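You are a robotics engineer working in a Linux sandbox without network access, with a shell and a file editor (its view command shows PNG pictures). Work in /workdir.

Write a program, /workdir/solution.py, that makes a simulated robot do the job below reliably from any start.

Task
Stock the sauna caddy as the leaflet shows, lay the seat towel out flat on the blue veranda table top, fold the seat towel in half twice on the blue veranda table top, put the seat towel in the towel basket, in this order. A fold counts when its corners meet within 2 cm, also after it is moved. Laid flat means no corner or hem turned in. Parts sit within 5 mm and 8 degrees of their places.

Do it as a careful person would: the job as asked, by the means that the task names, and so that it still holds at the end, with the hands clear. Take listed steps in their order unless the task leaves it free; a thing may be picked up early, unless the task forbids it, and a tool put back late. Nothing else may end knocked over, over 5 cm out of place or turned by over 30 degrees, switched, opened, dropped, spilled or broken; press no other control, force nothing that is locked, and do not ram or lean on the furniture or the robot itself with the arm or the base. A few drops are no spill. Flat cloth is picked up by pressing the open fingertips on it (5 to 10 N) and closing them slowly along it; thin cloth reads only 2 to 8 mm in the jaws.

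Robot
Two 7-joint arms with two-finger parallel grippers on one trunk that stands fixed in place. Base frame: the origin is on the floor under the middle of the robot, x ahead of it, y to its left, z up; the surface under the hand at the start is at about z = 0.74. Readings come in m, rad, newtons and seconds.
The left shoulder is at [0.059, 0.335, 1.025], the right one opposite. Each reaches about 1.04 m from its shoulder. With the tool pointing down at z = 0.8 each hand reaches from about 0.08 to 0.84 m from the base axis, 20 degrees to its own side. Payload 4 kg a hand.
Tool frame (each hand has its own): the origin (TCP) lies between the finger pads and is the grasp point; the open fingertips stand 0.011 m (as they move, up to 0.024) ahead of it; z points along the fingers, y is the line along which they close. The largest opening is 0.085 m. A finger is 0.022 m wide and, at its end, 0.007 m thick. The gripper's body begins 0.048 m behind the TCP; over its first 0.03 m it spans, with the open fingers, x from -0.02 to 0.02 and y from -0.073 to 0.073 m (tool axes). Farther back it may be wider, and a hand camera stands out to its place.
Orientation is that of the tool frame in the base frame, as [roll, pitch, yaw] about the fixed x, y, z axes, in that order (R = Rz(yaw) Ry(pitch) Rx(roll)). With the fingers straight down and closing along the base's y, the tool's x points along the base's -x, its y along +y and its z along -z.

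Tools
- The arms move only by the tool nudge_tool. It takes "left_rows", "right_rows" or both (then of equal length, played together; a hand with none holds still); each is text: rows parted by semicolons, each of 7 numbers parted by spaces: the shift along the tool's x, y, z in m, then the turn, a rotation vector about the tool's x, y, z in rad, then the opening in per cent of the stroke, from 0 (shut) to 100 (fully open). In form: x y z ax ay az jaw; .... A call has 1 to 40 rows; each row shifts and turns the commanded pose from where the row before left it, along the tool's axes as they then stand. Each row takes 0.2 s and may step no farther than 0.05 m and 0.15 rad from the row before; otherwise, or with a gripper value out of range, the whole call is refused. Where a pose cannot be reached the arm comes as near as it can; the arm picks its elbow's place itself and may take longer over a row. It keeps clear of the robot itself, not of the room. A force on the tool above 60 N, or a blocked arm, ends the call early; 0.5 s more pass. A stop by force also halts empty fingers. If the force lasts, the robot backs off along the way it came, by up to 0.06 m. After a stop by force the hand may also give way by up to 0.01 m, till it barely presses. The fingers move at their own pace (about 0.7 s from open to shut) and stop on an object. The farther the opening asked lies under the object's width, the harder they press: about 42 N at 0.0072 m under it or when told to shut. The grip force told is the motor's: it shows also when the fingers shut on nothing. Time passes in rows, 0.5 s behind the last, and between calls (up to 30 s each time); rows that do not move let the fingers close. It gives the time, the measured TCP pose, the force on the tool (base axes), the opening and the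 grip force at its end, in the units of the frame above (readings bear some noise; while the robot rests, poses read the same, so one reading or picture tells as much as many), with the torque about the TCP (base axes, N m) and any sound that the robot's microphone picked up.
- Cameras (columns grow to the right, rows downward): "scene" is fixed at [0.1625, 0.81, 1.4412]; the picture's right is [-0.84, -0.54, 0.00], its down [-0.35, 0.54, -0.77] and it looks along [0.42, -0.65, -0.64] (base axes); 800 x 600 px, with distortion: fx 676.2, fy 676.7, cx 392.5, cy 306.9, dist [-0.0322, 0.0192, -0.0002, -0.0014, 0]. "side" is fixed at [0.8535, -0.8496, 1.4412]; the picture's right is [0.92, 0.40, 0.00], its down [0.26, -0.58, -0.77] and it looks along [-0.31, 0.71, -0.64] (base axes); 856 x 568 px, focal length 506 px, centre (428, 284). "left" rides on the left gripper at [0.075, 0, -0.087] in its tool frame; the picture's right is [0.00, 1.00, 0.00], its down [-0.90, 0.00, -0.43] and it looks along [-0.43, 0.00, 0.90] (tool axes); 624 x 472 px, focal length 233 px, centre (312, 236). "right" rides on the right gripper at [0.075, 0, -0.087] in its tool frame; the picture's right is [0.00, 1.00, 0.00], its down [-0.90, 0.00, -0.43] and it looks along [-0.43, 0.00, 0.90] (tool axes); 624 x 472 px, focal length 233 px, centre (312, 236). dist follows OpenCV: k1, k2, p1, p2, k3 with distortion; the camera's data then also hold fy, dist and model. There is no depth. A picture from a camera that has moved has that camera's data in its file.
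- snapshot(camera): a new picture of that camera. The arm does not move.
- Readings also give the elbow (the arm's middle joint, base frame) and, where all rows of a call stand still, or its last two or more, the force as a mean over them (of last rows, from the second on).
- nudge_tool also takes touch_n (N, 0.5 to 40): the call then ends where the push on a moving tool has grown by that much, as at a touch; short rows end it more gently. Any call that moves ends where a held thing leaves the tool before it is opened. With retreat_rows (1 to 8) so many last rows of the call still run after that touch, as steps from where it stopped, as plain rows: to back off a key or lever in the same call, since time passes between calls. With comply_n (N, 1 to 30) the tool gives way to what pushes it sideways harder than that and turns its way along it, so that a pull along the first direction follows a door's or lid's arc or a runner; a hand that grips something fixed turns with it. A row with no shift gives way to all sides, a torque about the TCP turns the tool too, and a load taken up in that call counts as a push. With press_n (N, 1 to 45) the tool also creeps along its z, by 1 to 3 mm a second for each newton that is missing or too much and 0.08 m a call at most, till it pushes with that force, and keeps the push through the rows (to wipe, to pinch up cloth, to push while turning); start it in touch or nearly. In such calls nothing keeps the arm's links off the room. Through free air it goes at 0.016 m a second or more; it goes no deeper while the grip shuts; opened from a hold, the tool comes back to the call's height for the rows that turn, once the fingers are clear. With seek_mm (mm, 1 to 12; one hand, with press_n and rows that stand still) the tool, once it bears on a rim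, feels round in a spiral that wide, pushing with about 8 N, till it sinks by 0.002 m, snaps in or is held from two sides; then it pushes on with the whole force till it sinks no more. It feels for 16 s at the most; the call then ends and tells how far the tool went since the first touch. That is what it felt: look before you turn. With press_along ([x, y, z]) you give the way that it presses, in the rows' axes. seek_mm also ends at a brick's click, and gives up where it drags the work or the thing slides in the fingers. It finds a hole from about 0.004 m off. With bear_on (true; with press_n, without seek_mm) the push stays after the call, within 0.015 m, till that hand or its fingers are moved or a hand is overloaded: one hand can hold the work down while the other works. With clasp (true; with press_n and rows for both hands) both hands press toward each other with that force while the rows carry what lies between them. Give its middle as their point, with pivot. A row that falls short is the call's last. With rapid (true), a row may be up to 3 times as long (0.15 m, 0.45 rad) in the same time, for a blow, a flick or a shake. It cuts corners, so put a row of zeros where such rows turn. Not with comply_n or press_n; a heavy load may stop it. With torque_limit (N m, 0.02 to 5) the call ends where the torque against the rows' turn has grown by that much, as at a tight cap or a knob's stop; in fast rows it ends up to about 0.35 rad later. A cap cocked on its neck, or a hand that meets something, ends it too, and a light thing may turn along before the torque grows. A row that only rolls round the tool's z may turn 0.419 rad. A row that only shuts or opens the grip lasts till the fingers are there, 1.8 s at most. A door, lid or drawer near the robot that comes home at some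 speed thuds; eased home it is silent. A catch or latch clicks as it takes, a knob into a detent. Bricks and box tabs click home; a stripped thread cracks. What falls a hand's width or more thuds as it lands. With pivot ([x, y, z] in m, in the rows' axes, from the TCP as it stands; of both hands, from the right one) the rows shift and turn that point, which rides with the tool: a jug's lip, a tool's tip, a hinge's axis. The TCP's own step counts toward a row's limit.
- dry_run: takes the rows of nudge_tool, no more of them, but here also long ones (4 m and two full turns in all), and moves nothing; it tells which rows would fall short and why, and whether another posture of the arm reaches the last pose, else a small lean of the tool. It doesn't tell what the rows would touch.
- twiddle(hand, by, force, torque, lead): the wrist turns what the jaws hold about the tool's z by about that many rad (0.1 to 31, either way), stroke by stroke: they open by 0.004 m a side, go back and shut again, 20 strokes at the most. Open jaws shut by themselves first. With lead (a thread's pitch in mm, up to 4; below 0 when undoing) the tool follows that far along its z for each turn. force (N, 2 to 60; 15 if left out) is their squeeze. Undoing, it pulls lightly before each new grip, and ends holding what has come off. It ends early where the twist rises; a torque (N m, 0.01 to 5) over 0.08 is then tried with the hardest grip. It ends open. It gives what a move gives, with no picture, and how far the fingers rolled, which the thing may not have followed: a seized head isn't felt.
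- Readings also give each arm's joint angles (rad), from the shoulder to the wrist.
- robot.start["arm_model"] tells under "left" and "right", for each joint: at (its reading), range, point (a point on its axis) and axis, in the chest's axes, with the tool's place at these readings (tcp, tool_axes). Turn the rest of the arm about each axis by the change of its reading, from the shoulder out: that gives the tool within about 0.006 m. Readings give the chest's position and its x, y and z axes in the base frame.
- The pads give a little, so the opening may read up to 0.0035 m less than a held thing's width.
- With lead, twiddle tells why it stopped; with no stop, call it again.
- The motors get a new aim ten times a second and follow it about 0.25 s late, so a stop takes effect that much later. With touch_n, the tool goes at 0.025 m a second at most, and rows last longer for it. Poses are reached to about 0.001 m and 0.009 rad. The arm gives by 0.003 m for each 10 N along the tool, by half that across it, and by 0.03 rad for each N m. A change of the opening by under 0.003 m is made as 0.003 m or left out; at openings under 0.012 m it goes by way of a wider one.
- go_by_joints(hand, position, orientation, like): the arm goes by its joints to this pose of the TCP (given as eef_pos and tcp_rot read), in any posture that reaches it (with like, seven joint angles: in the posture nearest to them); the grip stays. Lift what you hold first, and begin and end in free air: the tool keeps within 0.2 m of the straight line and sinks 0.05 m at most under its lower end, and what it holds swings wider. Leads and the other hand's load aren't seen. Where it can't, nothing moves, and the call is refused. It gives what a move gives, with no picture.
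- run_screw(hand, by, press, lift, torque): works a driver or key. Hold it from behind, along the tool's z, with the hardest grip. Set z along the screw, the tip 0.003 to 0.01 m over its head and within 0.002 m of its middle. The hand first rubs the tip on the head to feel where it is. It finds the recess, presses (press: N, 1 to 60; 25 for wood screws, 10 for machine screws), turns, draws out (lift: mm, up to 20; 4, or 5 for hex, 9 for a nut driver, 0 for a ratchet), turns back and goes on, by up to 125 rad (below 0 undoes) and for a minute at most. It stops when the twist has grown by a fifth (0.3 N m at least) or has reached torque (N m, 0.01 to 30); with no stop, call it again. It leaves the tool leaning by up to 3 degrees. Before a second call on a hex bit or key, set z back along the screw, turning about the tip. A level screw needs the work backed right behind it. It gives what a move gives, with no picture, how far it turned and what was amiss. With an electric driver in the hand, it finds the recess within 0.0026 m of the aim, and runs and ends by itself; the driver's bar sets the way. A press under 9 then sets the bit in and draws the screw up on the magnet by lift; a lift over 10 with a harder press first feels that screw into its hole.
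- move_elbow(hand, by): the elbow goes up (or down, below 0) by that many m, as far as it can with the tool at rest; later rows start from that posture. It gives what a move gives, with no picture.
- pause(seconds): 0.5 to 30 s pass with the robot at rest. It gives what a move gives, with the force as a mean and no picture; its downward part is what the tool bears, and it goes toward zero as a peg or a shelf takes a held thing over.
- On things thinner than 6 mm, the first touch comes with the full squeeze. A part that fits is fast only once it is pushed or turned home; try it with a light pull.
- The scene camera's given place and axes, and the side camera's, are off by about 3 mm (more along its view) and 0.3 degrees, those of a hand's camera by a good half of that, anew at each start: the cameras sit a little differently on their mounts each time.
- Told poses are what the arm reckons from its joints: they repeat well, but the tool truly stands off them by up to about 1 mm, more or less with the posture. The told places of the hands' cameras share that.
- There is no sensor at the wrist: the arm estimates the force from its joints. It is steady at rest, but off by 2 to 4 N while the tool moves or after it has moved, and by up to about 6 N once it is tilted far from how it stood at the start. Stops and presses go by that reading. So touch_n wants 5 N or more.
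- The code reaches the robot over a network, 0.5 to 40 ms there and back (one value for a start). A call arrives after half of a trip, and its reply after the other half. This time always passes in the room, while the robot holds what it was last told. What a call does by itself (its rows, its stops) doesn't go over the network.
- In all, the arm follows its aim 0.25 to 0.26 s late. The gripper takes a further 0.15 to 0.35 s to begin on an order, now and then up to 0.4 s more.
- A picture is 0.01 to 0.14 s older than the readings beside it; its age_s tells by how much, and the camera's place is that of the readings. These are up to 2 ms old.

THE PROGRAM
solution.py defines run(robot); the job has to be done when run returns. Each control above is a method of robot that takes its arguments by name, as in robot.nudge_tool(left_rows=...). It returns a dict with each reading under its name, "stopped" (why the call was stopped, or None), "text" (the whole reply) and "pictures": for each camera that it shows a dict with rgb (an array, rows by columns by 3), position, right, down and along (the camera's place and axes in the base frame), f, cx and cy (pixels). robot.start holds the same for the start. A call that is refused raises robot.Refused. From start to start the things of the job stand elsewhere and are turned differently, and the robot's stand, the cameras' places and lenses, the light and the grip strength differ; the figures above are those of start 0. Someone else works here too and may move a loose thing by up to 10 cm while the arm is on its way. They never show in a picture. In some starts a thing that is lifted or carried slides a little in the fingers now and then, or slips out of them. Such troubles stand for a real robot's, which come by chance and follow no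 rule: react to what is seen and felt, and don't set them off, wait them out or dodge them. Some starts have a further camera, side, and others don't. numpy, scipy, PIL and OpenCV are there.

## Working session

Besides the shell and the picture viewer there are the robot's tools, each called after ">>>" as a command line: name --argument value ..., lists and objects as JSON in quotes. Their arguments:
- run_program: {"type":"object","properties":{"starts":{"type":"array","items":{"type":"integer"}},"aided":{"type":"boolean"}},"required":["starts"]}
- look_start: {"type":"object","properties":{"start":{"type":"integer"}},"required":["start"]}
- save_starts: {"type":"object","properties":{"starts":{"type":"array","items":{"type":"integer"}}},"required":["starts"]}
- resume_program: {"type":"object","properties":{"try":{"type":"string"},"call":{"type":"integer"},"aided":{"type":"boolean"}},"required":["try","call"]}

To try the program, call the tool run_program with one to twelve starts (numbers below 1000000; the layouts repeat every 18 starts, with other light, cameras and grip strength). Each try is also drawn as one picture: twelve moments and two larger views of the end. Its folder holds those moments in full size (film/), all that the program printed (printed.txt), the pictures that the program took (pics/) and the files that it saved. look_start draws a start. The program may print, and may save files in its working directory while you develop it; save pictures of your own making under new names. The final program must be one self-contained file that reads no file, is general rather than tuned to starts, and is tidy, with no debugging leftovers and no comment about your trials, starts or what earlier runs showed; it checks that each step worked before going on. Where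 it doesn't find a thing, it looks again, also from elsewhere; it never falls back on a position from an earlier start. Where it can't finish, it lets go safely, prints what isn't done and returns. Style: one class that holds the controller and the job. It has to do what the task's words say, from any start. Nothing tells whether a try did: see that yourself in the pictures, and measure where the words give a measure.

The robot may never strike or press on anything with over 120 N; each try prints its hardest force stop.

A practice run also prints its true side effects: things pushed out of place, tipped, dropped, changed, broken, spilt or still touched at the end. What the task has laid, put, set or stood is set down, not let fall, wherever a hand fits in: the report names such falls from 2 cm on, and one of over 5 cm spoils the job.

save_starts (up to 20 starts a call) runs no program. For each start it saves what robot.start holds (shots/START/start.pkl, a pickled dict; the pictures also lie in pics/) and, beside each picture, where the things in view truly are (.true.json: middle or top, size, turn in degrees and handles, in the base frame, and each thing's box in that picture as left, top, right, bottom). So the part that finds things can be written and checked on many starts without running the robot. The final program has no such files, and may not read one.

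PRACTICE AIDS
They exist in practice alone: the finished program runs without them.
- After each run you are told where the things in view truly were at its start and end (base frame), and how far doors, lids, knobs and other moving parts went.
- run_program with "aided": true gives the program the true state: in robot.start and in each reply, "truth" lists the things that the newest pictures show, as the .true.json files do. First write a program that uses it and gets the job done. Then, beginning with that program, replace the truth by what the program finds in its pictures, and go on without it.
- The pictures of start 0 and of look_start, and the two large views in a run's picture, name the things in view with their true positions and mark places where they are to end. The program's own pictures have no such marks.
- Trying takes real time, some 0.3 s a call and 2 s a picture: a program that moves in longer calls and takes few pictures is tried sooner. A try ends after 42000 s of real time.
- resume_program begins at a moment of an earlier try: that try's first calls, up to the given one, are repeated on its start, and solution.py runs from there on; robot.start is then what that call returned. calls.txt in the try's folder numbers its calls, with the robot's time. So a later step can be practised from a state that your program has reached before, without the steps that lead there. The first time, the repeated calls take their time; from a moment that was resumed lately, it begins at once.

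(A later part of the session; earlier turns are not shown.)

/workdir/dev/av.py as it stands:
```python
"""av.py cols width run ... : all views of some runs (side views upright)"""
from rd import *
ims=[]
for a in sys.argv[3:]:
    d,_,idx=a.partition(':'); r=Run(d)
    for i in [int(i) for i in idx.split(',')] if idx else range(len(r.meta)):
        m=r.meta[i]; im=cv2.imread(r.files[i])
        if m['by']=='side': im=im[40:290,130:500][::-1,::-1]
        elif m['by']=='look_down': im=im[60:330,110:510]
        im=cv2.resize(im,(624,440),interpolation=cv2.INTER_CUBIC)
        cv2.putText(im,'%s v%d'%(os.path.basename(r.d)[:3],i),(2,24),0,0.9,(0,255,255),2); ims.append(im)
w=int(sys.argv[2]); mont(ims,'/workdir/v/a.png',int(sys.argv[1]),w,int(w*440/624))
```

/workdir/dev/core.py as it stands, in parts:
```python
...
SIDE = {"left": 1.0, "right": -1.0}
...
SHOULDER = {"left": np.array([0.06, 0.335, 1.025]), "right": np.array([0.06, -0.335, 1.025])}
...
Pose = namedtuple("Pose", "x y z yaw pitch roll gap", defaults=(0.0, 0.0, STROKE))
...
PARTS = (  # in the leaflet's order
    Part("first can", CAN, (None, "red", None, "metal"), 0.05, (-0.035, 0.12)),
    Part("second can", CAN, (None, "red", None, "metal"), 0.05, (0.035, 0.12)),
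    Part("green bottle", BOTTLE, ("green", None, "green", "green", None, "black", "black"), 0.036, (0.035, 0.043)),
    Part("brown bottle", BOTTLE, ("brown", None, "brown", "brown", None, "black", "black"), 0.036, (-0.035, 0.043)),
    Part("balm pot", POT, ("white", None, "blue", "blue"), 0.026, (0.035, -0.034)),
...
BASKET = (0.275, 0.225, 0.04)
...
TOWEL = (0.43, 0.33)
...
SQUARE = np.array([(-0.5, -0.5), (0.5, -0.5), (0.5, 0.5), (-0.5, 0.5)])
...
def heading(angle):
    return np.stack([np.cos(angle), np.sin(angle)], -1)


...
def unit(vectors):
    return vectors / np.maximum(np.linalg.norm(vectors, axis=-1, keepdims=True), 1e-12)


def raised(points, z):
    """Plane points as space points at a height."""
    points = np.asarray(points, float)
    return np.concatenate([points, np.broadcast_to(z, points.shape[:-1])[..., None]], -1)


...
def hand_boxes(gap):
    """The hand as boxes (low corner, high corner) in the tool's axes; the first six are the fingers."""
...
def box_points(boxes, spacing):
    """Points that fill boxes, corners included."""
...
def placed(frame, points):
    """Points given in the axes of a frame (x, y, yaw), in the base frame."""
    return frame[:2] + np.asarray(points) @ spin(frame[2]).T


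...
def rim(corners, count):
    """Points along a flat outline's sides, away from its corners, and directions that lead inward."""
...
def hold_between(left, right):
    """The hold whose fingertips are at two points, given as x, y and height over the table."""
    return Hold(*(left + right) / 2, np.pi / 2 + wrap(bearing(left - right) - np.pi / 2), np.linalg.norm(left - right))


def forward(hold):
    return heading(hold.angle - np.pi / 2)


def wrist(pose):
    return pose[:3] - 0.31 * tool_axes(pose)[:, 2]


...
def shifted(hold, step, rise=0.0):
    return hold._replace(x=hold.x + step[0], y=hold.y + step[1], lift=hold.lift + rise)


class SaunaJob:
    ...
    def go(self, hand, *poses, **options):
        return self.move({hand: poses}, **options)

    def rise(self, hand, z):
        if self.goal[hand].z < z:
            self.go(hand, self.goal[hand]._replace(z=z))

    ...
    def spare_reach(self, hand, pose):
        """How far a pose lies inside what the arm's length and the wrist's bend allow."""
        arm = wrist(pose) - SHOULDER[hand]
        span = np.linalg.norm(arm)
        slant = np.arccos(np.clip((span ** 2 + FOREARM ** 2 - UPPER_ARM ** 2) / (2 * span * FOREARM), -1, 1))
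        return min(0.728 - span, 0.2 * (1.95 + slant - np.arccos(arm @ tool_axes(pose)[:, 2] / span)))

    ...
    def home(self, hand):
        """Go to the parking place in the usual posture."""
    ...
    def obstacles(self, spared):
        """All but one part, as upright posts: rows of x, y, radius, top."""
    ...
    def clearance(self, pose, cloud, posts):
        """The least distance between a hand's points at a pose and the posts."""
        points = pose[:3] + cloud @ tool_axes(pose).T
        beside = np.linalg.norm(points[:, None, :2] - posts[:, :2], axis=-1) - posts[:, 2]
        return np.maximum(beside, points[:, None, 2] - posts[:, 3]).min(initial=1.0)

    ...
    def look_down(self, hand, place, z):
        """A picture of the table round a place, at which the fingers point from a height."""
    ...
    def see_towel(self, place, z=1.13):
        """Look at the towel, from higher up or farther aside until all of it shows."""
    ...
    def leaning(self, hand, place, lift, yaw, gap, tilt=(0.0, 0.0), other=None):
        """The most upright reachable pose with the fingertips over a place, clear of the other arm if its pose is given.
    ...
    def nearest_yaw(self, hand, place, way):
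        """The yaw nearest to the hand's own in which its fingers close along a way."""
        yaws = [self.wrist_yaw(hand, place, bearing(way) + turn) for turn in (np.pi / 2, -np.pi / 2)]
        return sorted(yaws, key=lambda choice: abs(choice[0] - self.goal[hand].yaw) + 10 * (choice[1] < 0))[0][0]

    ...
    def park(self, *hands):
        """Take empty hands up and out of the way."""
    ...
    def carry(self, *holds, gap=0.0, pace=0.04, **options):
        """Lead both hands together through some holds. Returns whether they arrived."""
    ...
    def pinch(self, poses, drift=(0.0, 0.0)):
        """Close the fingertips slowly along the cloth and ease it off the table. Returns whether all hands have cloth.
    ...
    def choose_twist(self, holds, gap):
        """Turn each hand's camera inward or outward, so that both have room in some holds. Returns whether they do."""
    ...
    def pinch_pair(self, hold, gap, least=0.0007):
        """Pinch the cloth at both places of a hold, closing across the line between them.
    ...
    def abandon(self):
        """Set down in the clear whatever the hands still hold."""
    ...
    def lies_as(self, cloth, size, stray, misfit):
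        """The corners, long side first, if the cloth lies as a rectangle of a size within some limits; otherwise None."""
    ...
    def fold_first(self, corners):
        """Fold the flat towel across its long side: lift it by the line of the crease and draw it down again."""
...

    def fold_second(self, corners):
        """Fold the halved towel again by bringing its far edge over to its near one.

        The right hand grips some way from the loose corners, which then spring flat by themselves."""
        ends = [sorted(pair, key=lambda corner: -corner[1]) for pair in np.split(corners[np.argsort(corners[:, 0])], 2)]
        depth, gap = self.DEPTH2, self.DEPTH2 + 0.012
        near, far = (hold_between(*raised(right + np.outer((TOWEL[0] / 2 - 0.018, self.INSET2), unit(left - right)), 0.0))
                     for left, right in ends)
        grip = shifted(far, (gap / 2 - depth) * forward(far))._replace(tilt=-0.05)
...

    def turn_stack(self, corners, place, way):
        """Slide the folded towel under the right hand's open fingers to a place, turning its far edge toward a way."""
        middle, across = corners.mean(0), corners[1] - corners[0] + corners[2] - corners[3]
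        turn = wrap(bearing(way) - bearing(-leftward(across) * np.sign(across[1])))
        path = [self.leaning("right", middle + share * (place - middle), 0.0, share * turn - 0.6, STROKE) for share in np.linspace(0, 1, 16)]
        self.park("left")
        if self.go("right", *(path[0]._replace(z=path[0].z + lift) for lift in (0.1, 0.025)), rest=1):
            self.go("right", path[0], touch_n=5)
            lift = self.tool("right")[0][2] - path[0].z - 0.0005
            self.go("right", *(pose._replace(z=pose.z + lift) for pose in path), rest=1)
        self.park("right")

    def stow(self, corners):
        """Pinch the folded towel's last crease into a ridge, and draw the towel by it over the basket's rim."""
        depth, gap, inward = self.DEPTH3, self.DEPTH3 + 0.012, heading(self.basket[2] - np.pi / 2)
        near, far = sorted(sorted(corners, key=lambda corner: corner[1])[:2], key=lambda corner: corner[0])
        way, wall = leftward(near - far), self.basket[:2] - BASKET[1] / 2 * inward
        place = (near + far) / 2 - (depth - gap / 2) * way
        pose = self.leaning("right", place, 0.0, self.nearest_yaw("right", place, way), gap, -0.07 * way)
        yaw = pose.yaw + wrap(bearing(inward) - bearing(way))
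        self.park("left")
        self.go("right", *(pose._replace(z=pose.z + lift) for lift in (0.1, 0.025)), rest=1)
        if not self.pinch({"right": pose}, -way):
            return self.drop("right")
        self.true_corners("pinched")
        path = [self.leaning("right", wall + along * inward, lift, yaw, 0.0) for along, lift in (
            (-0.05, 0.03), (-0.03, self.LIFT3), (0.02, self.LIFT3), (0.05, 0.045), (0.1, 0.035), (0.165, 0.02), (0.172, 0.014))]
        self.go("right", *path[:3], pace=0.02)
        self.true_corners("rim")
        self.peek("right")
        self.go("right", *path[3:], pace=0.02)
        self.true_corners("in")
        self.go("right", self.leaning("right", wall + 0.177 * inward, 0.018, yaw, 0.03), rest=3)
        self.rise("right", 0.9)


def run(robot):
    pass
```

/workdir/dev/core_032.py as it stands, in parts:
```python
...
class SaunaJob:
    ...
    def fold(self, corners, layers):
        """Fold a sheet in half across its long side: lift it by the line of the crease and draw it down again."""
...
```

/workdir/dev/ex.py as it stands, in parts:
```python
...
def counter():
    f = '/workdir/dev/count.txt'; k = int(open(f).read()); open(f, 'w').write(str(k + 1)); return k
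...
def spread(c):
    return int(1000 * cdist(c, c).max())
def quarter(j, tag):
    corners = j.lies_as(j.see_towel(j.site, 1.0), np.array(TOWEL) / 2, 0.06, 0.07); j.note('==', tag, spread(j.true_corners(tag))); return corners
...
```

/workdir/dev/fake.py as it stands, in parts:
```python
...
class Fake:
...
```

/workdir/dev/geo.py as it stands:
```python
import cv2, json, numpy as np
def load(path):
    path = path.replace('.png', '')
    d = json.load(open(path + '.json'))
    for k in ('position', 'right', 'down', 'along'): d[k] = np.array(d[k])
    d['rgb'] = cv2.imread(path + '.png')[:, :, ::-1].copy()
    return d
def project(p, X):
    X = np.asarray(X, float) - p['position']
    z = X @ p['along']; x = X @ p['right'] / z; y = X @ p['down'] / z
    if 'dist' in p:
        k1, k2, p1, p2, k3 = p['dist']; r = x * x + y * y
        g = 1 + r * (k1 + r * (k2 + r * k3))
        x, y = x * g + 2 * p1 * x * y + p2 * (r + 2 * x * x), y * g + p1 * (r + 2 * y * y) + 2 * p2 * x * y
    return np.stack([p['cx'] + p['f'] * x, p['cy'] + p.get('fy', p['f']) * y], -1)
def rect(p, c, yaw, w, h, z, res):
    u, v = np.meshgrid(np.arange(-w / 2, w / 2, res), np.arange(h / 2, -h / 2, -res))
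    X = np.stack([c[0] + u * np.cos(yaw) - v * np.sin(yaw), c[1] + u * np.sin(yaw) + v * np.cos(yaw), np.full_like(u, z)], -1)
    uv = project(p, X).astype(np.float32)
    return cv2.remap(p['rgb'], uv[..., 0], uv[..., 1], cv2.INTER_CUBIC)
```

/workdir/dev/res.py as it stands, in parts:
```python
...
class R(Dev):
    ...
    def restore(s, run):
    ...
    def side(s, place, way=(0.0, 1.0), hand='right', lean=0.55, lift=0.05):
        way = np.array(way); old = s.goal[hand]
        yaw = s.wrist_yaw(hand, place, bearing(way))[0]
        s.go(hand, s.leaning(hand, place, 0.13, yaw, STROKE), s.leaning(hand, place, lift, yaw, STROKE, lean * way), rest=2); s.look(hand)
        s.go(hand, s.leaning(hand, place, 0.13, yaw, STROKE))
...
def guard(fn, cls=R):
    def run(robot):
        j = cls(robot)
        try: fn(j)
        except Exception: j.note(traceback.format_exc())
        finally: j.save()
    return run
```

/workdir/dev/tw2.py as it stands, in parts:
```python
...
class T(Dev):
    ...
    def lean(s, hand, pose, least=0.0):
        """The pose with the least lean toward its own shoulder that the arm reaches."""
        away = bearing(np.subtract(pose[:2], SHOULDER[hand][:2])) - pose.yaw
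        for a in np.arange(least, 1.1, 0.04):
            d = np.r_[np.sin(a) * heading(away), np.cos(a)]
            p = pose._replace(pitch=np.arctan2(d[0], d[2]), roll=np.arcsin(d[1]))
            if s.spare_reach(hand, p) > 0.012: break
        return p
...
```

```bash
cd /workdir; python - <<'E'
import re
s=open('dev/core.py').read()
a=s.index('    def fold_second(self, corners):'); b=s.index('    def turn_stack(self')
s=s[:a]+'''    def fold(self, corners, angle, length, grips, depth, least, over=0.0, aside=0.0, skew=0.0):
        """Bring one edge over to the opposite one. The hands stand along an angle, at two distances from the right end.

        They grip some way from the loose corners, which then spring flat by themselves."""
        pairs = np.split(corners[np.argsort(corners @ heading(angle - np.pi / 2))], 2)
        ends = [sorted(pair, key=lambda corner: -corner @ heading(angle)) for pair in pairs]
        goal, edge = (hold_between(*raised(right + np.outer(grips, unit(left - right)), 0.0)) for left, right in ends)
        gap, flap = depth + 0.012, length / 2 - depth
        grip = shifted(edge, (gap / 2 - depth) * forward(edge))._replace(tilt=-0.05)
        goal = shifted(goal, aside * heading(goal.angle))._replace(angle=goal.angle - skew)
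        way = forward(goal)
        arc = [shifted(goal, (length / 2 + flap * np.cos(swing)) * way, 0.85 * flap * np.sin(swing))
               ._replace(tilt=-self.LEAN2 * max(0.0, swing - 1.2) / 1.1) for swing in np.arange(0.5, 2.4, 0.3)]
        goal = goal._replace(tilt=-self.LEAN2)
        landing = shifted(goal, (depth + 0.012) * way, 0.035), shifted(goal, (depth - over) * way, 0.014)
        if not (self.choose_twist([grip, *arc, *landing], gap) and self.pinch_pair(grip, gap, least)):
            return self.drop(*SIDE)
        self.true_corners("pinched")
        if not self.carry(*arc, pace=0.03, rest=1):
            return self.abandon()
        self.carry(*landing, pace=0.015, rest=1)
        self.true_corners("down")
        self.carry(shifted(self.hold, -0.012 * way), gap=0.028, rest=3)
        self.peek(*SIDE)
        self.carry(goal._replace(lift=self.SKIM), gap=0.028, pace=0.012)
        self.carry(shifted(goal, -0.01 * way, 0.13)._replace(tilt=0.0), gap=0.028)
        self.park(*SIDE)

'''+s[b:]
a=s.index('    def stow(self, corners):'); b=s.index('def run(robot):')
s=s[:a]+'''    def stow(self, corners):
        """Pinch the folded towel's last crease into a ridge, and draw the towel by it straight over the basket's rim."""
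        depth, gap, way = self.DEPTH3, self.DEPTH3 + 0.012, heading(self.basket[2] - np.pi / 2)
        crease = corners[np.argsort(corners @ way)[2:]].mean(0)
        place, wall = crease - (depth - gap / 2) * way, self.basket[:2] - BASKET[1] / 2 * way
        pose = self.leaning("right", place, 0.0, self.nearest_yaw("right", place, way), gap, -0.07 * way)
        self.park("left")
        self.go("right", *(pose._replace(z=pose.z + lift) for lift in (0.1, 0.025)), rest=1)
        if not self.pinch({"right": pose}, -way):
            return self.drop("right")
        self.true_corners("pinched")
        path = [self.leaning("right", wall + along * way, lift, pose.yaw, 0.0) for along, lift in (
            (-0.06, 0.03), (-0.03, self.LIFT3), (0.02, self.LIFT3), (0.05, 0.045), (0.1, 0.035), (0.165, 0.02), (0.172, 0.014))]
        self.go("right", *path[:3], pace=0.02)
        self.true_corners("rim")
        self.peek("right")
        self.go("right", *path[3:], pace=0.02)
        self.true_corners("in")
        self.go("right", self.leaning("right", wall + 0.177 * way, 0.018, pose.yaw, 0.03), rest=3)
        self.rise("right", 0.9)


'''+s[b:]
open('dev/core.py','w').write(s)
E
cat > dev/ir18.py <<'E'
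from ex import *
HALF = (TOWEL[1], TOWEL[0] / 2)
def main(j):
    j.restore('012_start11'); k = counter(); v = VARIANTS[k % len(VARIANTS)]
    j.__dict__.update(BASE); j.__dict__.update(v); j.note('VAR', v)
    if j.FIRST:
        corners = j.lies_as(j.see_towel(j.site), TOWEL, 0.03, 0.04); j.true_corners('flat')
        if j.FIRST == 'lift': j.fold_first(corners)
        else: j.fold(corners, np.pi, TOWEL[0], (TOWEL[1] - j.INSET1, j.INSET1), j.DEPTH1, 0.0007, j.OVER1, j.SKEW, j.SKEW / 0.215)
        j.side(j.site + (-0.08, -0.26), way=(1.0, 0.0)); j.park('right')
    corners = j.lies_as(j.see_towel(j.site + (0.0, -0.08), 1.08), HALF, 0.03, 0.04); j.true_corners('half')
    if not j.SECOND: return
    j.fold(corners, np.pi / 2, TOWEL[1], (TOWEL[0] / 2 - 0.018, j.INSET2), j.DEPTH2, 0.0027, j.OVER, -j.ASIDE)
    c = corners[np.argsort(corners[:, 0])[:2]]; c = c[np.argmin(c[:, 1])]
    j.side(c + (0.06, -0.045)); j.park('right')
    corners = quarter(j, 'fold')
    if not j.STOW: return
    way = heading(j.basket[2] - np.pi / 2); place = j.basket[:2] - 0.245 * way
    j.turn_stack(corners, place, way)
    corners = j.lies_as(j.see_towel(place, 1.0), np.array(TOWEL) / 2, 0.06, 0.07); j.true_corners('turned')
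    j.stow(corners)
    j.look_down('right', j.basket[:2], 0.95); j.note('== stowed', spread(j.true_corners('stowed')))
BASE = dict(LANDING=0.04, DEPTH1=0.045, INSET1=0.06, OVER1=0.0, SKEW=0.007, DEPTH2=0.048, INSET2=0.065, OVER=0.002, ASIDE=0.004, LEAN2=0.5, SKIM=0.02, DEPTH3=0.05, LIFT3=0.062, STOW=False, FIRST='flip', SECOND=True)
VARIANTS = [dict(), dict(DEPTH1=0.03, SECOND=False)]
run = guard(main)
E
cat > dev/t18.py <<'E'
"""fake run of folds and stow on the recorded layouts"""
from rd import *
import re, traceback
from fake import Fake
class F(SaunaJob):
    def note(s,*a):
        if a[0] in('no room',): print('  ',*a)
    def tell(s,t): pass
    def true_corners(s,t): pass
    def peek(s,*a): pass
    def scene(s): pass
    def move(s,paths,**kw):
        old=dict(s.goal); ok=super().move(paths,**kw); who=sys._getframe(2).f_code.co_name+'<'+sys._getframe(3).f_code.co_name
        full={h:[old[h]]+list(paths.get(h,[old[h]]*len(next(iter(paths.values()))))) for h in SIDE}
        fine={h:[Pose(*(np.array(a)+t*(np.array(b)-a))) for a,b in zip(full[h],full[h][1:]) for t in ((1,) if len(full[h])>10 else (0.25,0.5,0.75,1))] for h in SIDE}
        for h in paths:
            p=min(fine[h],key=lambda p:s.spare_reach(h,p))
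            if s.spare_reach(h,p)<0.003: print('   reach',h,np.round(p,2),who)
            p=min(fine[h],key=lambda p:np.linalg.norm(wrist(p)-SHOULDER[h]))
            if np.linalg.norm(wrist(p)-SHOULDER[h])<0.255: print('   near',h,np.round(p,2),round(np.linalg.norm(wrist(p)-SHOULDER[h]),3),who)
            c=[s.clearance(p,box_points(hand_boxes(p.gap),0.03),s.obstacles(None)) if p.z<1.02 else 1 for p in fine[h]]
            if min(c)<0.002: print('   clear',h,round(min(c),3),np.round(fine[h][np.argmin(c)],2),who)
            s.lean[h]=max(s.lean[h],*[np.hypot(p.pitch,p.roll) for p in fine[h] if p.z<0.8],0)
        a=list(map(s.apart,fine['left'],fine['right'])); k=np.argmin(a)
        if a[k]<0.015: print('   apart',round(a[k],3),who,np.round(fine['left'][k][:6],2),np.round(fine['right'][k][:6],2))
        return ok
    def drop(s,*h): print('   DROP')
def jobs():
    for k,L in sorted(pickle.load(open('/workdir/dev/layouts.pkl','rb')).items()):
        j=F(Fake()); j.__dict__.update(L); j.stocked=list(PARTS); j.lean={h:0 for h in SIDE}; j.home('left'); j.home('right'); yield k,j
if __name__=='__main__':
    import ir18
    for k,v in ir18.BASE.items(): setattr(F,k,v)
    for k,j in jobs():
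        out=[]; way = heading(j.basket[2] - np.pi / 2); place = j.basket[:2] - 0.245 * way
        for step in (lambda: j.fold(j.site+SQUARE*TOWEL[::-1], np.pi, TOWEL[0], (TOWEL[1] - j.INSET1, j.INSET1), j.DEPTH1, 0.0007),
                     lambda: j.fold(j.site+(0,-0.1075)+SQUARE*(0.33,0.215), np.pi/2, TOWEL[1], (TOWEL[0] / 2 - 0.018, j.INSET2), j.DEPTH2, 0.0027),
                     lambda: j.turn_stack(j.site+(-0.0825,-0.1075)+SQUARE[[1,2,3,0]]*(0.165,0.215), place, way),
                     lambda: j.stow(placed(np.r_[place,j.basket[2]],SQUARE*TOWEL/2))):
            j.lean={h:0 for h in SIDE}; step(); out.append(([round(j.twist[h]/np.pi) for h in SIDE],[round(float(v),2) for v in j.lean.values()]))
        print(k,j.site,out)
E
cd /tmp; time python /workdir/dev/t18.py 2>&1 | cut -c1-200
```

```text
   clear right -0.002 [ 0.59 -0.24  0.75 -0.01 -0.    0.07  0.06] pinch<stow
   clear right -0.002 [ 0.59 -0.24  0.75 -0.01 -0.    0.07  0.06] stow<<lambda>
0 [ 0.57  -0.005] [([-1, -2], [0.54, 0.52]), ([1, -2], [0.54, 0.54]), ([1, -2], [0.0, 0.0]), ([1, -2], [0.0, 0.07])]
   clear right -0.003 [ 0.61 -0.26  0.75  0.01 -0.    0.07  0.06] pinch<stow
   clear right -0.003 [ 0.61 -0.26  0.75  0.01 -0.    0.07  0.06] stow<<lambda>
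1 [ 0.495 -0.06 ] [([-1, -2], [0.52, 0.52]), ([1, -2], [0.54, 0.54]), ([1, -2], [0.0, 0.0]), ([1, -2], [0.0, 0.07])]
   clear right -0.002 [ 0.53 -0.23  0.75 -0.08  0.    0.07  0.06] pinch<stow
   clear right -0.002 [ 0.53 -0.23  0.75 -0.08  0.    0.07  0.06] stow<<lambda>
2 [0.45  0.015] [([-1, -2], [0.52, 0.52]), ([1, -2], [0.54, 0.54]), ([1, -2], [0.0, 0.0]), ([1, -2], [0.0, 0.07])]
   clear right -0.002 [ 0.46 -0.1   0.75 -0.   -0.    0.07  0.06] pinch<stow
   clear right -0.002 [ 0.46 -0.1   0.75 -0.   -0.    0.07  0.06] stow<<lambda>
3 [0.54 0.13] [([-1, -2], [0.52, 0.56]), ([1, -2], [0.54, 0.54]), ([1, -2], [0.0, 0.0]), ([1, -2], [0.0, 0.07])]
   clear right -0.002 [ 0.54 -0.21  0.75 -0.29 -0.    0.07  0.06] pinch<stow
   clear right -0.002 [ 0.54 -0.21  0.75 -0.29 -0.    0.07  0.06] stow<<lambda>
4 [0.48  0.045] [([-1, -2], [0.52, 0.52]), ([1, -2], [0.54, 0.54]), ([1, -2], [0.0, 0.0]), ([1, -2], [0.0, 0.07])]
   clear right -0.002 [ 0.47 -0.18  0.75  0.06 -0.    0.07  0.06] pinch<stow
   clear right -0.002 [ 0.47 -0.18  0.75  0.06 -0.    0.07  0.06] stow<<lambda>
5 [0.485 0.03 ] [([-1, -2], [0.52, 0.52]), ([1, -2], [0.54, 0.54]), ([1, -2], [0.0, 0.0]), ([1, -2], [0.0, 0.07])]
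   clear right -0.003 [ 0.52 -0.2   0.75  0.15 -0.    0.07  0.06] pinch<stow
   clear right -0.003 [ 0.52 -0.2   0.75  0.15 -0.    0.07  0.06] stow<<lambda>
6 [0.445 0.04 ] [([-1, -2], [0.52, 0.52]), ([1, -2], [0.54, 0.54]), ([1, -2], [0.0, 0.0]), ([1, -2], [0.0, 0.07])]
   clear right -0.002 [ 0.49 -0.2   0.75  0.05 -0.    0.07  0.06] pinch<stow
   clear right -0.002 [ 0.49 -0.2   0.75  0.05 -0.    0.07  0.06] stow<<lambda>
7 [0.46 0.02] [([-1, -2], [0.52, 0.52]), ([1, -2], [0.54, 0.54]), ([1, -2], [0.0, 0.0]), ([1, -2], [0.0, 0.07])]
   clear right -0.002 [ 0.52 -0.25  0.75 -0.29 -0.    0.07  0.06] pinch<stow
   clear right -0.002 [ 0.52 -0.25  0.75 -0.29 -0.    0.07  0.06] stow<<lambda>
8 [0.48  0.005] [([-1, -2], [0.52, 0.52]), ([1, -2], [0.54, 0.54]), ([1, -2], [0.0, 0.0]), ([1, -2], [0.0, 0.07])]
   clear right -0.002 [ 0.52 -0.17  0.75 -0.07 -0.    0.07  0.06] pinch<stow
   clear right -0.002 [ 0.52 -0.17  0.75 -0.07 -0.    0.07  0.06] stow<<lambda>
9 [0.505 0.03 ] [([-1, -2], [0.52, 0.52]), ([1, -2], [0.54, 0.54]), ([1, -2], [0.0, 0.0]), ([1, -2], [0.0, 0.07])]
   clear right -0.002 [ 0.55 -0.11  0.75 -0.01 -0.    0.07  0.06] pinch<stow
   clear right -0.002 [ 0.55 -0.11  0.75 -0.01 -0.    0.07  0.06] stow<<lambda>
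10 [0.49 0.11] [([-1, -2], [0.52, 0.52]), ([1, -2], [0.54, 0.54]), ([1, -2], [0.0, 0.0]), ([1, -2], [0.0, 0.07])]
   clear right -0.002 [ 0.61 -0.26  0.75 -0.41 -0.    0.07  0.06] pinch<stow
   clear right -0.002 [ 0.61 -0.26  0.75 -0.41 -0.    0.07  0.06] stow<<lambda>
11 [0.49  0.025] [([-1, -2], [0.52, 0.52]), ([1, -2], [0.54, 0.54]), ([1, -2], [0.0, 0.0]), ([1, -2], [0.0, 0.07])]
   clear right -0.002 [ 0.46 -0.21  0.75 -2.92  0.   -0.07  0.06] pinch<stow
   clear right -0.002 [ 0.46 -0.21  0.75 -2.92  0.   -0.07  0.06] stow<<lambda>
12 [0.485 0.015] [([-1, -2], [0.52, 0.52]), ([1, -2], [0.54, 0.54]), ([1, -2], [0.0, 0.0]), ([1, -2], [0.0, 0.07])]
   clear right -0.002 [ 0.44 -0.21  0.75 -0.01 -0.    0.07  0.06] pinch<stow
   clear right -0.002 [ 0.44 -0.21  0.75 -0.01 -0.    0.07  0.06] stow<<lambda>
13 [ 0.48  -0.025] [([-1, -2], [0.52, 0.52]), ([1, -2], [0.54, 0.54]), ([1, -2], [0.0, 0.0]), ([1, -2], [0.0, 0.07])]
   clear right -0.002 [ 0.59 -0.11  0.75 -0.03 -0.    0.07  0.06] pinch<stow
   clear right -0.002 [ 0.59 -0.11  0.75 -0.03 -0.    0.07  0.06] stow<<lambda>
14 [0.48 0.11] [([-1, -2], [0.52, 0.52]), ([1, -2], [0.54, 0.54]), ([1, -2], [0.0, 0.0]), ([1, -2], [0.0, 0.07])]
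   clear right -0.002 [ 0.61 -0.22  0.75 -0.11 -0.    0.07  0.06] pinch<stow
   clear right -0.002 [ 0.61 -0.22  0.75 -0.11 -0.    0.07  0.06] stow<<lambda>
15 [ 0.565 -0.01 ] [([-1, -2], [0.52, 0.52]), ([1, -2], [0.54, 0.54]), ([1, -2], [0.0, 0.0]), ([1, -2], [0.0, 0.07])]
   clear right -0.002 [ 0.44 -0.23  0.75  0.11 -0.    0.07  0.06] pinch<stow
   clear right -0.002 [ 0.44 -0.23  0.75  0.11 -0.    0.07  0.06] stow<<lambda>
16 [0.44  0.015] [([-1, -2], [0.52, 0.52]), ([1, -2], [0.54, 0.54]), ([1, -2], [0.0, 0.0]), ([1, -2], [0.0, 0.07])]
   clear right -0.002 [ 0.43 -0.1   0.75  0.27 -0.    0.07  0.06] pinch<stow
   clear right -0.002 [ 0.43 -0.1   0.75  0.27 -0.    0.07  0.06] stow<<lambda>
17 [0.48  0.135] [([-1, -2], [0.52, 0.52]), ([1, -2], [0.54, 0.54]), ([1, -2], [0.0, 0.0]), ([1, -2], [0.0, 0.07])]
real	1m55.534s
user	1m42.652s
sys	0m12.982s
```

```bash
cd /workdir; sed -i 's/0.245 \* way/0.255 * way/' dev/ir18.py dev/t18.py; echo 0 > dev/count.txt; cat > solution.py <<'E'
import sys; sys.path.insert(0, '/workdir/dev')
from ir18 import run
E
```

```text
(no output)
```

>>> resume_program --try "015_start11" --call 224 --aided true

```text
start 11: the program ran to its end; ended at 519 s after 60 calls; force stops 0; side effects: none; picture: runs/054_start11/film.png
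truly, at the start (base frame, m): sauna caddy middle [0.518, 0.431, 0.751], turned -89.0 degrees; brown scent bottle middle [0.473, 0.252, 0.785], turned -10.0 degrees; green scent bottle middle [0.456, 0.054, 0.785], turned 76.0 degrees; grey scent bottle middle [0.583, 0.138, 0.785], turned 20.0 degrees; foot balm pot middle [0.299, 0.191, 0.766], turned 135.0 degrees; round yellow soap middle [0.364, 0.019, 0.758], turned -65.0 degrees; round bath brush middle [0.482, 0.181, 0.773], turned -59.0 degrees; berry cordial can middle [0.591, 0.212, 0.786], turned 46.0 degrees; berry cordial can middle [0.641, -0.006, 0.786], turned 26.0 degrees; seat towel middle [0.446, -0.115, 0.759], its own corners [[0.456, -0.01, 0.741], [0.511, -0.158, 0.741], [0.392, -0.23, 0.742], [0.347, -0.063, 0.756]], 27% lying open; blue veranda table top top [0.62, -0.05, 0.74], turned -90.0 degrees; towel basket top [0.538, -0.43, 0.745], turned -114.0 degrees; towel basket middle [0.538, -0.43, 0.76], turned -114.0 degrees; sauna caddy leaflet middle [0.83, 0.223, 0.873], turned -95.0 degrees
truly, at the end (base frame, m): sauna caddy middle [0.518, 0.431, 0.751], turned -89.0 degrees; brown scent bottle middle [0.561, 0.468, 0.793], turned -92.0 degrees; green scent bottle middle [0.563, 0.397, 0.793], turned 136.0 degrees; grey scent bottle middle [0.483, 0.466, 0.793], turned 19.0 degrees; foot balm pot middle [0.484, 0.395, 0.774], turned 135.0 degrees; round yellow soap middle [0.405, 0.463, 0.766], turned -65.0 degrees; round bath brush middle [0.407, 0.393, 0.781], turned -59.0 degrees; berry cordial can middle [0.639, 0.399, 0.794], turned 39.0 degrees; berry cordial can middle [0.637, 0.47, 0.794], turned 25.0 degrees; seat towel middle [0.367, -0.058, 0.745], its own corners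 [[0.308, -0.166, 0.742], [0.315, -0.167, 0.741], [0.3, -0.158, 0.749], [0.298, -0.184, 0.741]], 28% lying open; blue veranda table top top [0.62, -0.05, 0.74], turned -90.0 degrees; towel basket top [0.538, -0.43, 0.745], turned -114.0 degrees; towel basket middle [0.538, -0.43, 0.76], turned -114.0 degrees
```

>>> resume_program --try "015_start11" --call 224 --aided true

```text
start 11: the program ran to its end; ended at 450 s after 30 calls; force stops 0; side effects: none; picture: runs/055_start11/film.png
truly, at the start (base frame, m): sauna caddy middle [0.518, 0.431, 0.751], turned -89.0 degrees; brown scent bottle middle [0.473, 0.252, 0.785], turned -10.0 degrees; green scent bottle middle [0.456, 0.054, 0.785], turned 76.0 degrees; grey scent bottle middle [0.583, 0.138, 0.785], turned 20.0 degrees; foot balm pot middle [0.299, 0.191, 0.766], turned 135.0 degrees; round yellow soap middle [0.364, 0.019, 0.758], turned -65.0 degrees; round bath brush middle [0.482, 0.181, 0.773], turned -59.0 degrees; berry cordial can middle [0.591, 0.212, 0.786], turned 46.0 degrees; berry cordial can middle [0.641, -0.006, 0.786], turned 26.0 degrees; seat towel middle [0.446, -0.115, 0.759], its own corners [[0.456, -0.01, 0.741], [0.511, -0.158, 0.741], [0.392, -0.23, 0.742], [0.347, -0.063, 0.756]], 27% lying open; blue veranda table top top [0.62, -0.05, 0.74], turned -90.0 degrees; towel basket top [0.538, -0.43, 0.745], turned -114.0 degrees; towel basket middle [0.538, -0.43, 0.76], turned -114.0 degrees; sauna caddy leaflet middle [0.83, 0.223, 0.873], turned -95.0 degrees
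truly, at the end (base frame, m): sauna caddy middle [0.518, 0.431, 0.751], turned -89.0 degrees; brown scent bottle middle [0.561, 0.468, 0.793], turned -92.0 degrees; green scent bottle middle [0.563, 0.397, 0.793], turned 136.0 degrees; grey scent bottle middle [0.483, 0.466, 0.793], turned 19.0 degrees; foot balm pot middle [0.484, 0.395, 0.774], turned 135.0 degrees; round yellow soap middle [0.405, 0.463, 0.766], turned -65.0 degrees; round bath brush middle [0.407, 0.393, 0.781], turned -59.0 degrees; berry cordial can middle [0.639, 0.399, 0.794], turned 39.0 degrees; berry cordial can middle [0.637, 0.47, 0.794], turned 25.0 degrees; seat towel middle [0.483, -0.066, 0.744], its own corners [[0.307, -0.172, 0.751], [0.321, -0.158, 0.741], [0.655, -0.151, 0.749], [0.626, -0.129, 0.771]], 50% lying open; blue veranda table top top [0.62, -0.05, 0.74], turned -90.0 degrees; towel basket top [0.538, -0.43, 0.745], turned -114.0 degrees; towel basket middle [0.538, -0.43, 0.76], turned -114.0 degrees
```

```bash
cd /workdir; for d in runs/05[45]*; do tail -n +6 $d/log.txt | grep -v touch | cut -c1-220; done; python dev/av.py 5 330 054* 055*
```

```text
[0 v-1 t392 r0] VAR {}
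[2 v0 t393 r1] sheet [-1.  2.  5.  1.] stray 5.3 area 1.018
[3 v0 t393 r2] C flat [[320, 268, 3], [321, -161, 9], [653, -158, 8], [655, 273, 3]] 0.751
[10 v0 t418 r34] shut [(0.0083, [1.3, 3.5, 13.6]), (0.0025, [-0.6, 0.6, 9.8])]
[11 v0 t421 r49] eased [0.0025, 0.0025]
[14 v2 t421 r51] C pinched [[340, 255, 22], [320, -159, 9], [652, -158, 9], [636, 258, 7]] 0.766
[17 v2 t428 r84] C down [[328, -80, 19], [323, -160, 9], [650, -160, 8], [631, -123, 12]] 0.772
  [24] !! right hand out of reach, approached as far as the arm can: row 11 (row 11: joint 4 at its end (1 is at the shoulder); short by 0.013 m and 0.105 rad)
[29 v6 t450 r111] sheet [ 12. -11.   2.   4.] stray 6.7 area 1.022
[30 v6 t450 r112] C half [[313, -159, 15], [320, -162, 7], [653, -159, 8], [642, -156, 9]] 0.761
[37 v6 t474 r144] shut [(0.0119, [3.1, 0.7, 9.3]), (0.0032, [3.9, -0.4, 7.3])]
[38 v6 t476 r155] eased [0.0032, 0.0032]
[41 v8 t476 r157] C pinched [[313, -159, 15], [320, -162, 7], [636, -128, 25], [634, -153, 21]] 0.779
[44 v8 t482 r184] C down [[311, -165, 8], [319, -166, 1], [396, -133, 15], [393, -160, 18]] 0.787
[59 v13 t519 r222] sheet [15. 21.  2. -6.] stray 13.6 area 1.092
[60 v13 t519 r223] C fold [[308, -166, 1], [315, -167, 0], [300, -158, 8], [298, -184, 0]] 0.768
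[60 v13 t519 r223] == fold 27
[0 v-1 t392 r0] VAR {'DEPTH1': 0.03, 'SECOND': False}
[2 v0 t393 r1] sheet [-1.  2.  5.  1.] stray 5.3 area 1.018
[3 v0 t393 r2] C flat [[320, 268, 3], [321, -161, 9], [653, -158, 8], [655, 273, 3]] 0.751
[10 v0 t417 r25] shut [(0.0025, [0.8, 2.7, 9.9]), (0.0025, [0.7, 1.4, 7.9])]
[11 v0 t420 r34] eased [0.0025, 0.0025]
[14 v2 t420 r36] C pinched [[332, 269, 16], [324, -156, 9], [655, -152, 8], [642, 272, 5]] 0.768
[17 v2 t427 r63] C down [[329, -89, 22], [324, -156, 12], [655, -151, 8], [632, -130, 17]] 0.776
  [24] !! right hand out of reach, approached as far as the arm can: row 11 (row 11: joint 4 at its end (1 is at the shoulder); short by 0.014 m and 0.105 rad)
[29 v6 t450 r85] sheet [ 20. -10.   0.  13.] stray 16.7 area 1.037
[30 v6 t450 r86] C half [[307, -172, 10], [321, -158, 0], [655, -151, 8], [626, -129, 30]] 0.771
```

View /workdir/v/a.png

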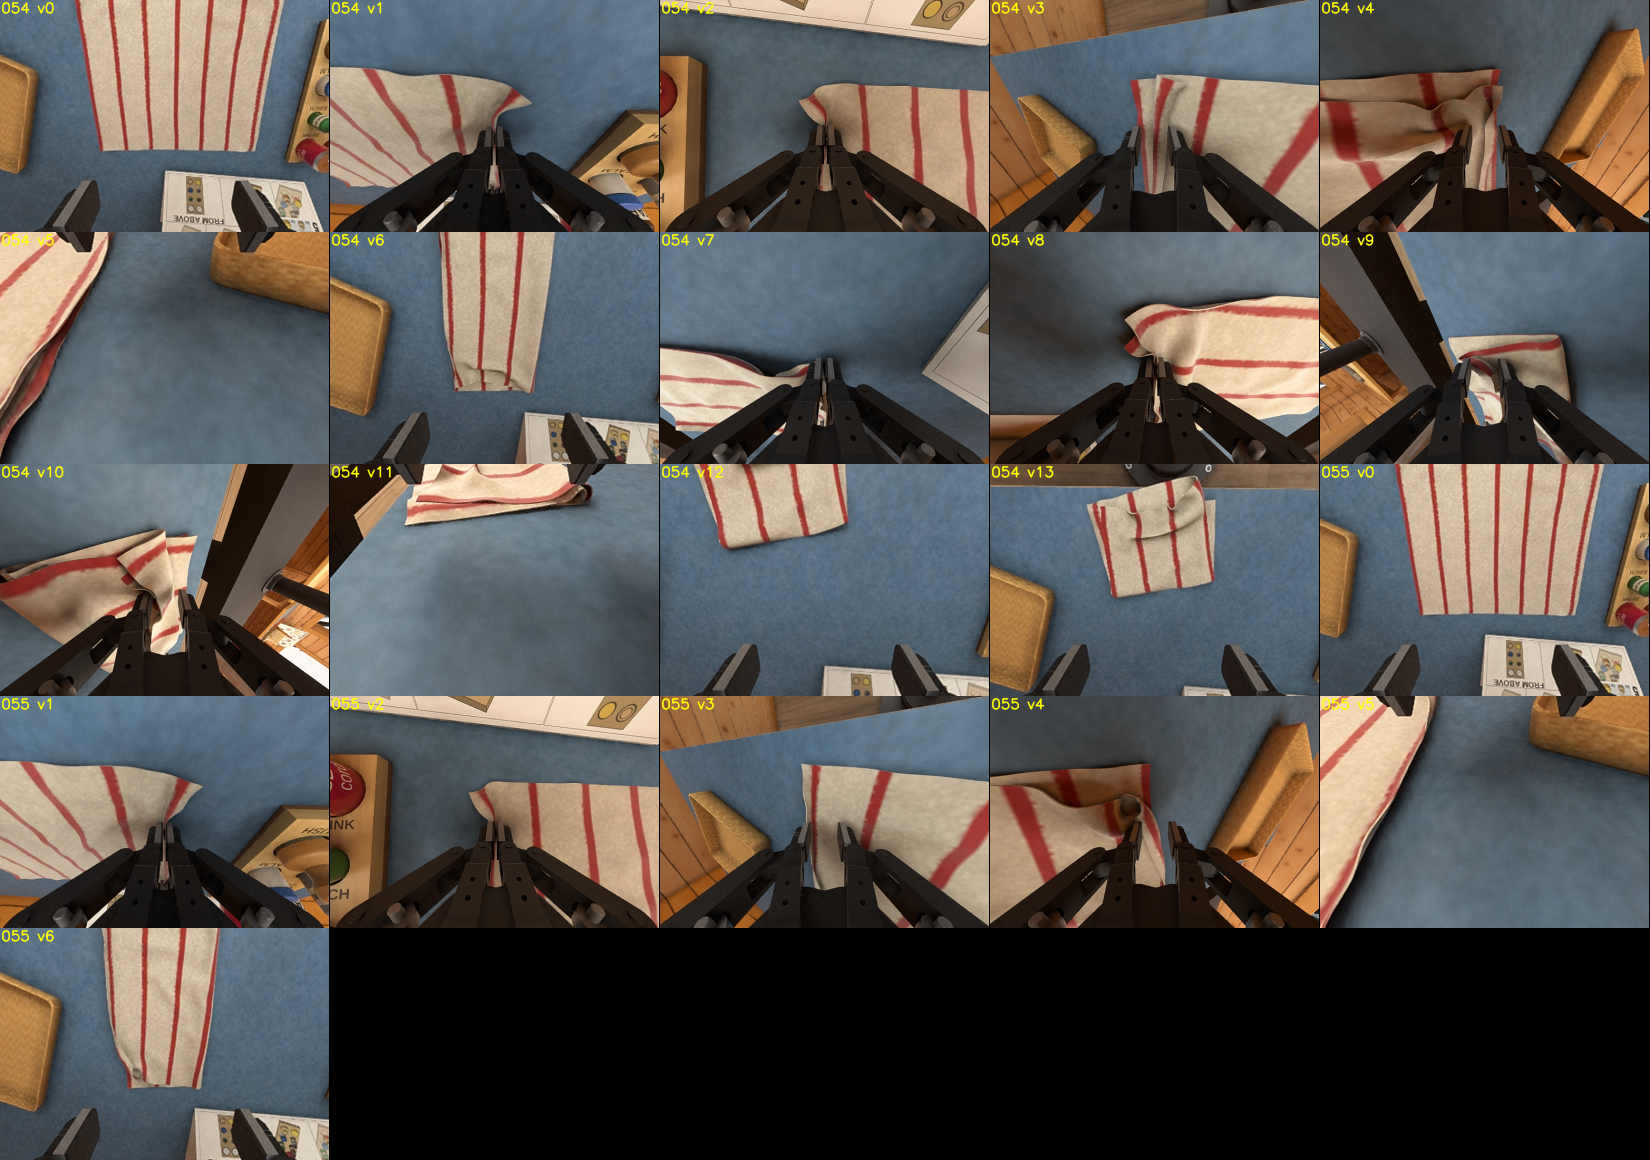

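```bash
cd /workdir
for d in runs/05[0-3]*; do echo $d; grep -E 'VAR|C (half|fold|flat|turned|pinched|down|open)|eased|shut|sheet' $d/log.txt | cut -c1-160; done; python - <<'E'
import json
t=json.load(open('/workdir/shots/0/pics/000_scene.true.json')) if False else None
import glob
f=glob.glob('/workdir/shots/0/**/*scene*.true.json',recursive=True)[0]
d=json.load(open(f)); print([x for x in (d if isinstance(d,list) else d.get('things')) if 'towel' in x['name']])
E
```

```text
runs/050_start11
[0 v-1 t429 r0] VAR {'depth': 0.048, 'inset': 0.1, 'lean': 0.0}
[1 v-1 t429 r1] C half [[324, -54, 1], [326, -56, 16], [653, -54, 19], [660, -50, 7]] 0.76
[5 v-1 t442 r18] shut [(0.0079, [3.8, -1.3, 4.4])]
[6 v-1 t444 r28] eased [0.0068]
[8 v0 t444 r30] C pinched [[324, -54, 0], [326, -56, 16], [644, -50, 26], [653, -40, 15]] 0.77
[16 v2 t450 r54] C down [[324, -55, 0], [327, -56, 17], [408, -43, 29], [428, -18, 25]] 0.774
[19 v3 t451 r60] C open [[324, -57, 0], [323, -61, 7], [319, -52, 7], [424, -4, 5]] 0.769
runs/051_start11
[0 v-1 t429 r0] VAR {'depth': 0.048, 'inset': 0.07, 'lean': 0.5}
[1 v-1 t429 r1] C half [[324, -54, 1], [326, -56, 16], [653, -54, 19], [660, -50, 7]] 0.76
[5 v-1 t442 r23] shut [(0.0086, [3.0, -1.4, 5.9])]
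[6 v-1 t445 r36] eased [0.0068]
[8 v0 t445 r37] C pinched [[325, -55, 0], [327, -56, 16], [633, -53, 36], [636, -42, 31]] 0.777
[16 v2 t452 r67] C down [[324, -55, 0], [326, -57, 16], [396, -55, 24], [400, -44, 20]] 0.774
[19 v3 t453 r73] C open [[315, -55, 0], [313, -59, 7], [310, -57, 10], [322, -47, 11]] 0.775
runs/052_start11
[0 v-1 t429 r0] VAR {}
[4 v1 t433 r3] sheet [10.  4. -2.  4.] stray 5.6 area 1.043
[5 v1 t433 r4] C half [[324, -54, 1], [326, -56, 16], [653, -54, 19], [660, -50, 7]] 0.76
[12 v1 t456 r35] shut [(0.0086, [3.7, 0.9, 5.8]), (0.0068, [4.3, -1.4, 7.9])]
[13 v1 t458 r47] eased [0.0079, 0.0061]
[16 v3 t458 r50] C pinched [[322, -56, 0], [324, -57, 16], [636, -46, 34], [643, -38, 20]] 0.775
[22 v5 t464 r81] C down [[321, -56, 0], [324, -57, 18], [406, -40, 14], [408, -29, 7]] 0.777
[24 v5 t465 r87] C open [[314, -60, 0], [315, -62, 15], [358, -52, 28], [375, -45, 24]] 0.769
[37 v10 t493 r110] sheet [ 4.  2. 11. 16.] stray 10.9 area 1.101
[38 v10 t493 r111] C fold [[314, -60, 0], [313, -64, 7], [300, -53, 6], [312, -47, 11]] 0.765
runs/053_start11
[0 v-1 t392 r0] VAR {'FIRST': True, 'STOW': True}
[2 v0 t393 r1] sheet [-1.  2.  5.  1.] stray 5.3 area 1.018
[3 v0 t393 r2] C flat [[320, 268, 3], [321, -161, 9], [653, -158, 8], [655, 273, 3]] 0.751
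[10 v0 t410 r20] shut [(0.0025, [1.7, -0.5, 7.4]), (0.0025, [3.2, -0.1, 4.0])]
[11 v0 t413 r26] eased [0.0025, 0.0025]
[25 v6 t431 r64] sheet [ 8.  5. -1.  2.] stray 5.4 area 1.041
[26 v6 t431 r64] C half [[322, -57, 2], [325, -61, 13], [654, -61, 20], [659, -58, 6]] 0.761
[33 v6 t454 r95] shut [(0.0076, [3.3, 0.1, 7.5]), (0.0079, [4.7, -0.3, 6.2])]
[34 v6 t457 r105] eased [0.0065, 0.005]
[37 v8 t457 r107] C pinched [[322, -53, 1], [326, -57, 13], [638, -50, 33], [638, -42, 26]] 0.774
[41 v8 t462 r132] C down [[321, -53, 2], [324, -57, 14], [399, -63, 10], [404, -54, 10]] 0.777
[43 v8 t464 r137] C open [[312, -53, 2], [314, -57, 14], [374, -66, 22], [390, -56, 22]] 0.766
[54 v12 t490 r158] sheet [ 4.  6. 13.  8.] stray 7.6 area 1.097
[55 v12 t490 r158] C fold [[312, -53, 0], [312, -59, 6], [311, -66, 6], [329, -62, 10]] 0.763
[62 v13 t509 r189] sheet [ 8.  7. 15.  6.] stray 5.9 area 1.109
[63 v13 t509 r189] C turned [[533, -61, 0], [527, -60, 5], [520, -58, 6], [520, -76, 10]] 0.762
[67 v13 t520 r218] shut [(0.014, [1.9, -2.8, 9.0])]
[68 v13 t524 r234] eased [0.0112]
[70 v14 t524 r235] C pinched [[539, -50, 0], [533, -49, 4], [526, -47, 5], [526, -64, 9]] 0.78
[{'name': 'seat towel', 'centre': [0.546, -0.115, 0.759], 'corners': [[0.429, -0.126, 0.75], [0.507, -0.282, 0.752], [0.636, -0.107, 0.763], [0.572, 0.015, 0.752]], 'top_z': 0.802, 'own_corners': [[0.556, -0.01, 0.741], [0.611, -0.158, 0.741], [0.492, -0.231, 0.742], [0.447, -0.064, 0.756]], 'lies_open': 0.27, 'box': [425, 210, 567, 287]}, {'name': 'towel basket', 'top': [0.595, -0.42, 0.745], 'size': [0.215, 0.265], 'yaw': -90.0}, {'name': 'towel basket', 'centre': [0.595, -0.42, 0.76], 'size': [0.225, 0.275, 0.04], 'yaw': -90.0, 'tilt': 0, 'foot_top_z': [0.74, 0.78], 'box': [456, 127, 620, 219]}]
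```

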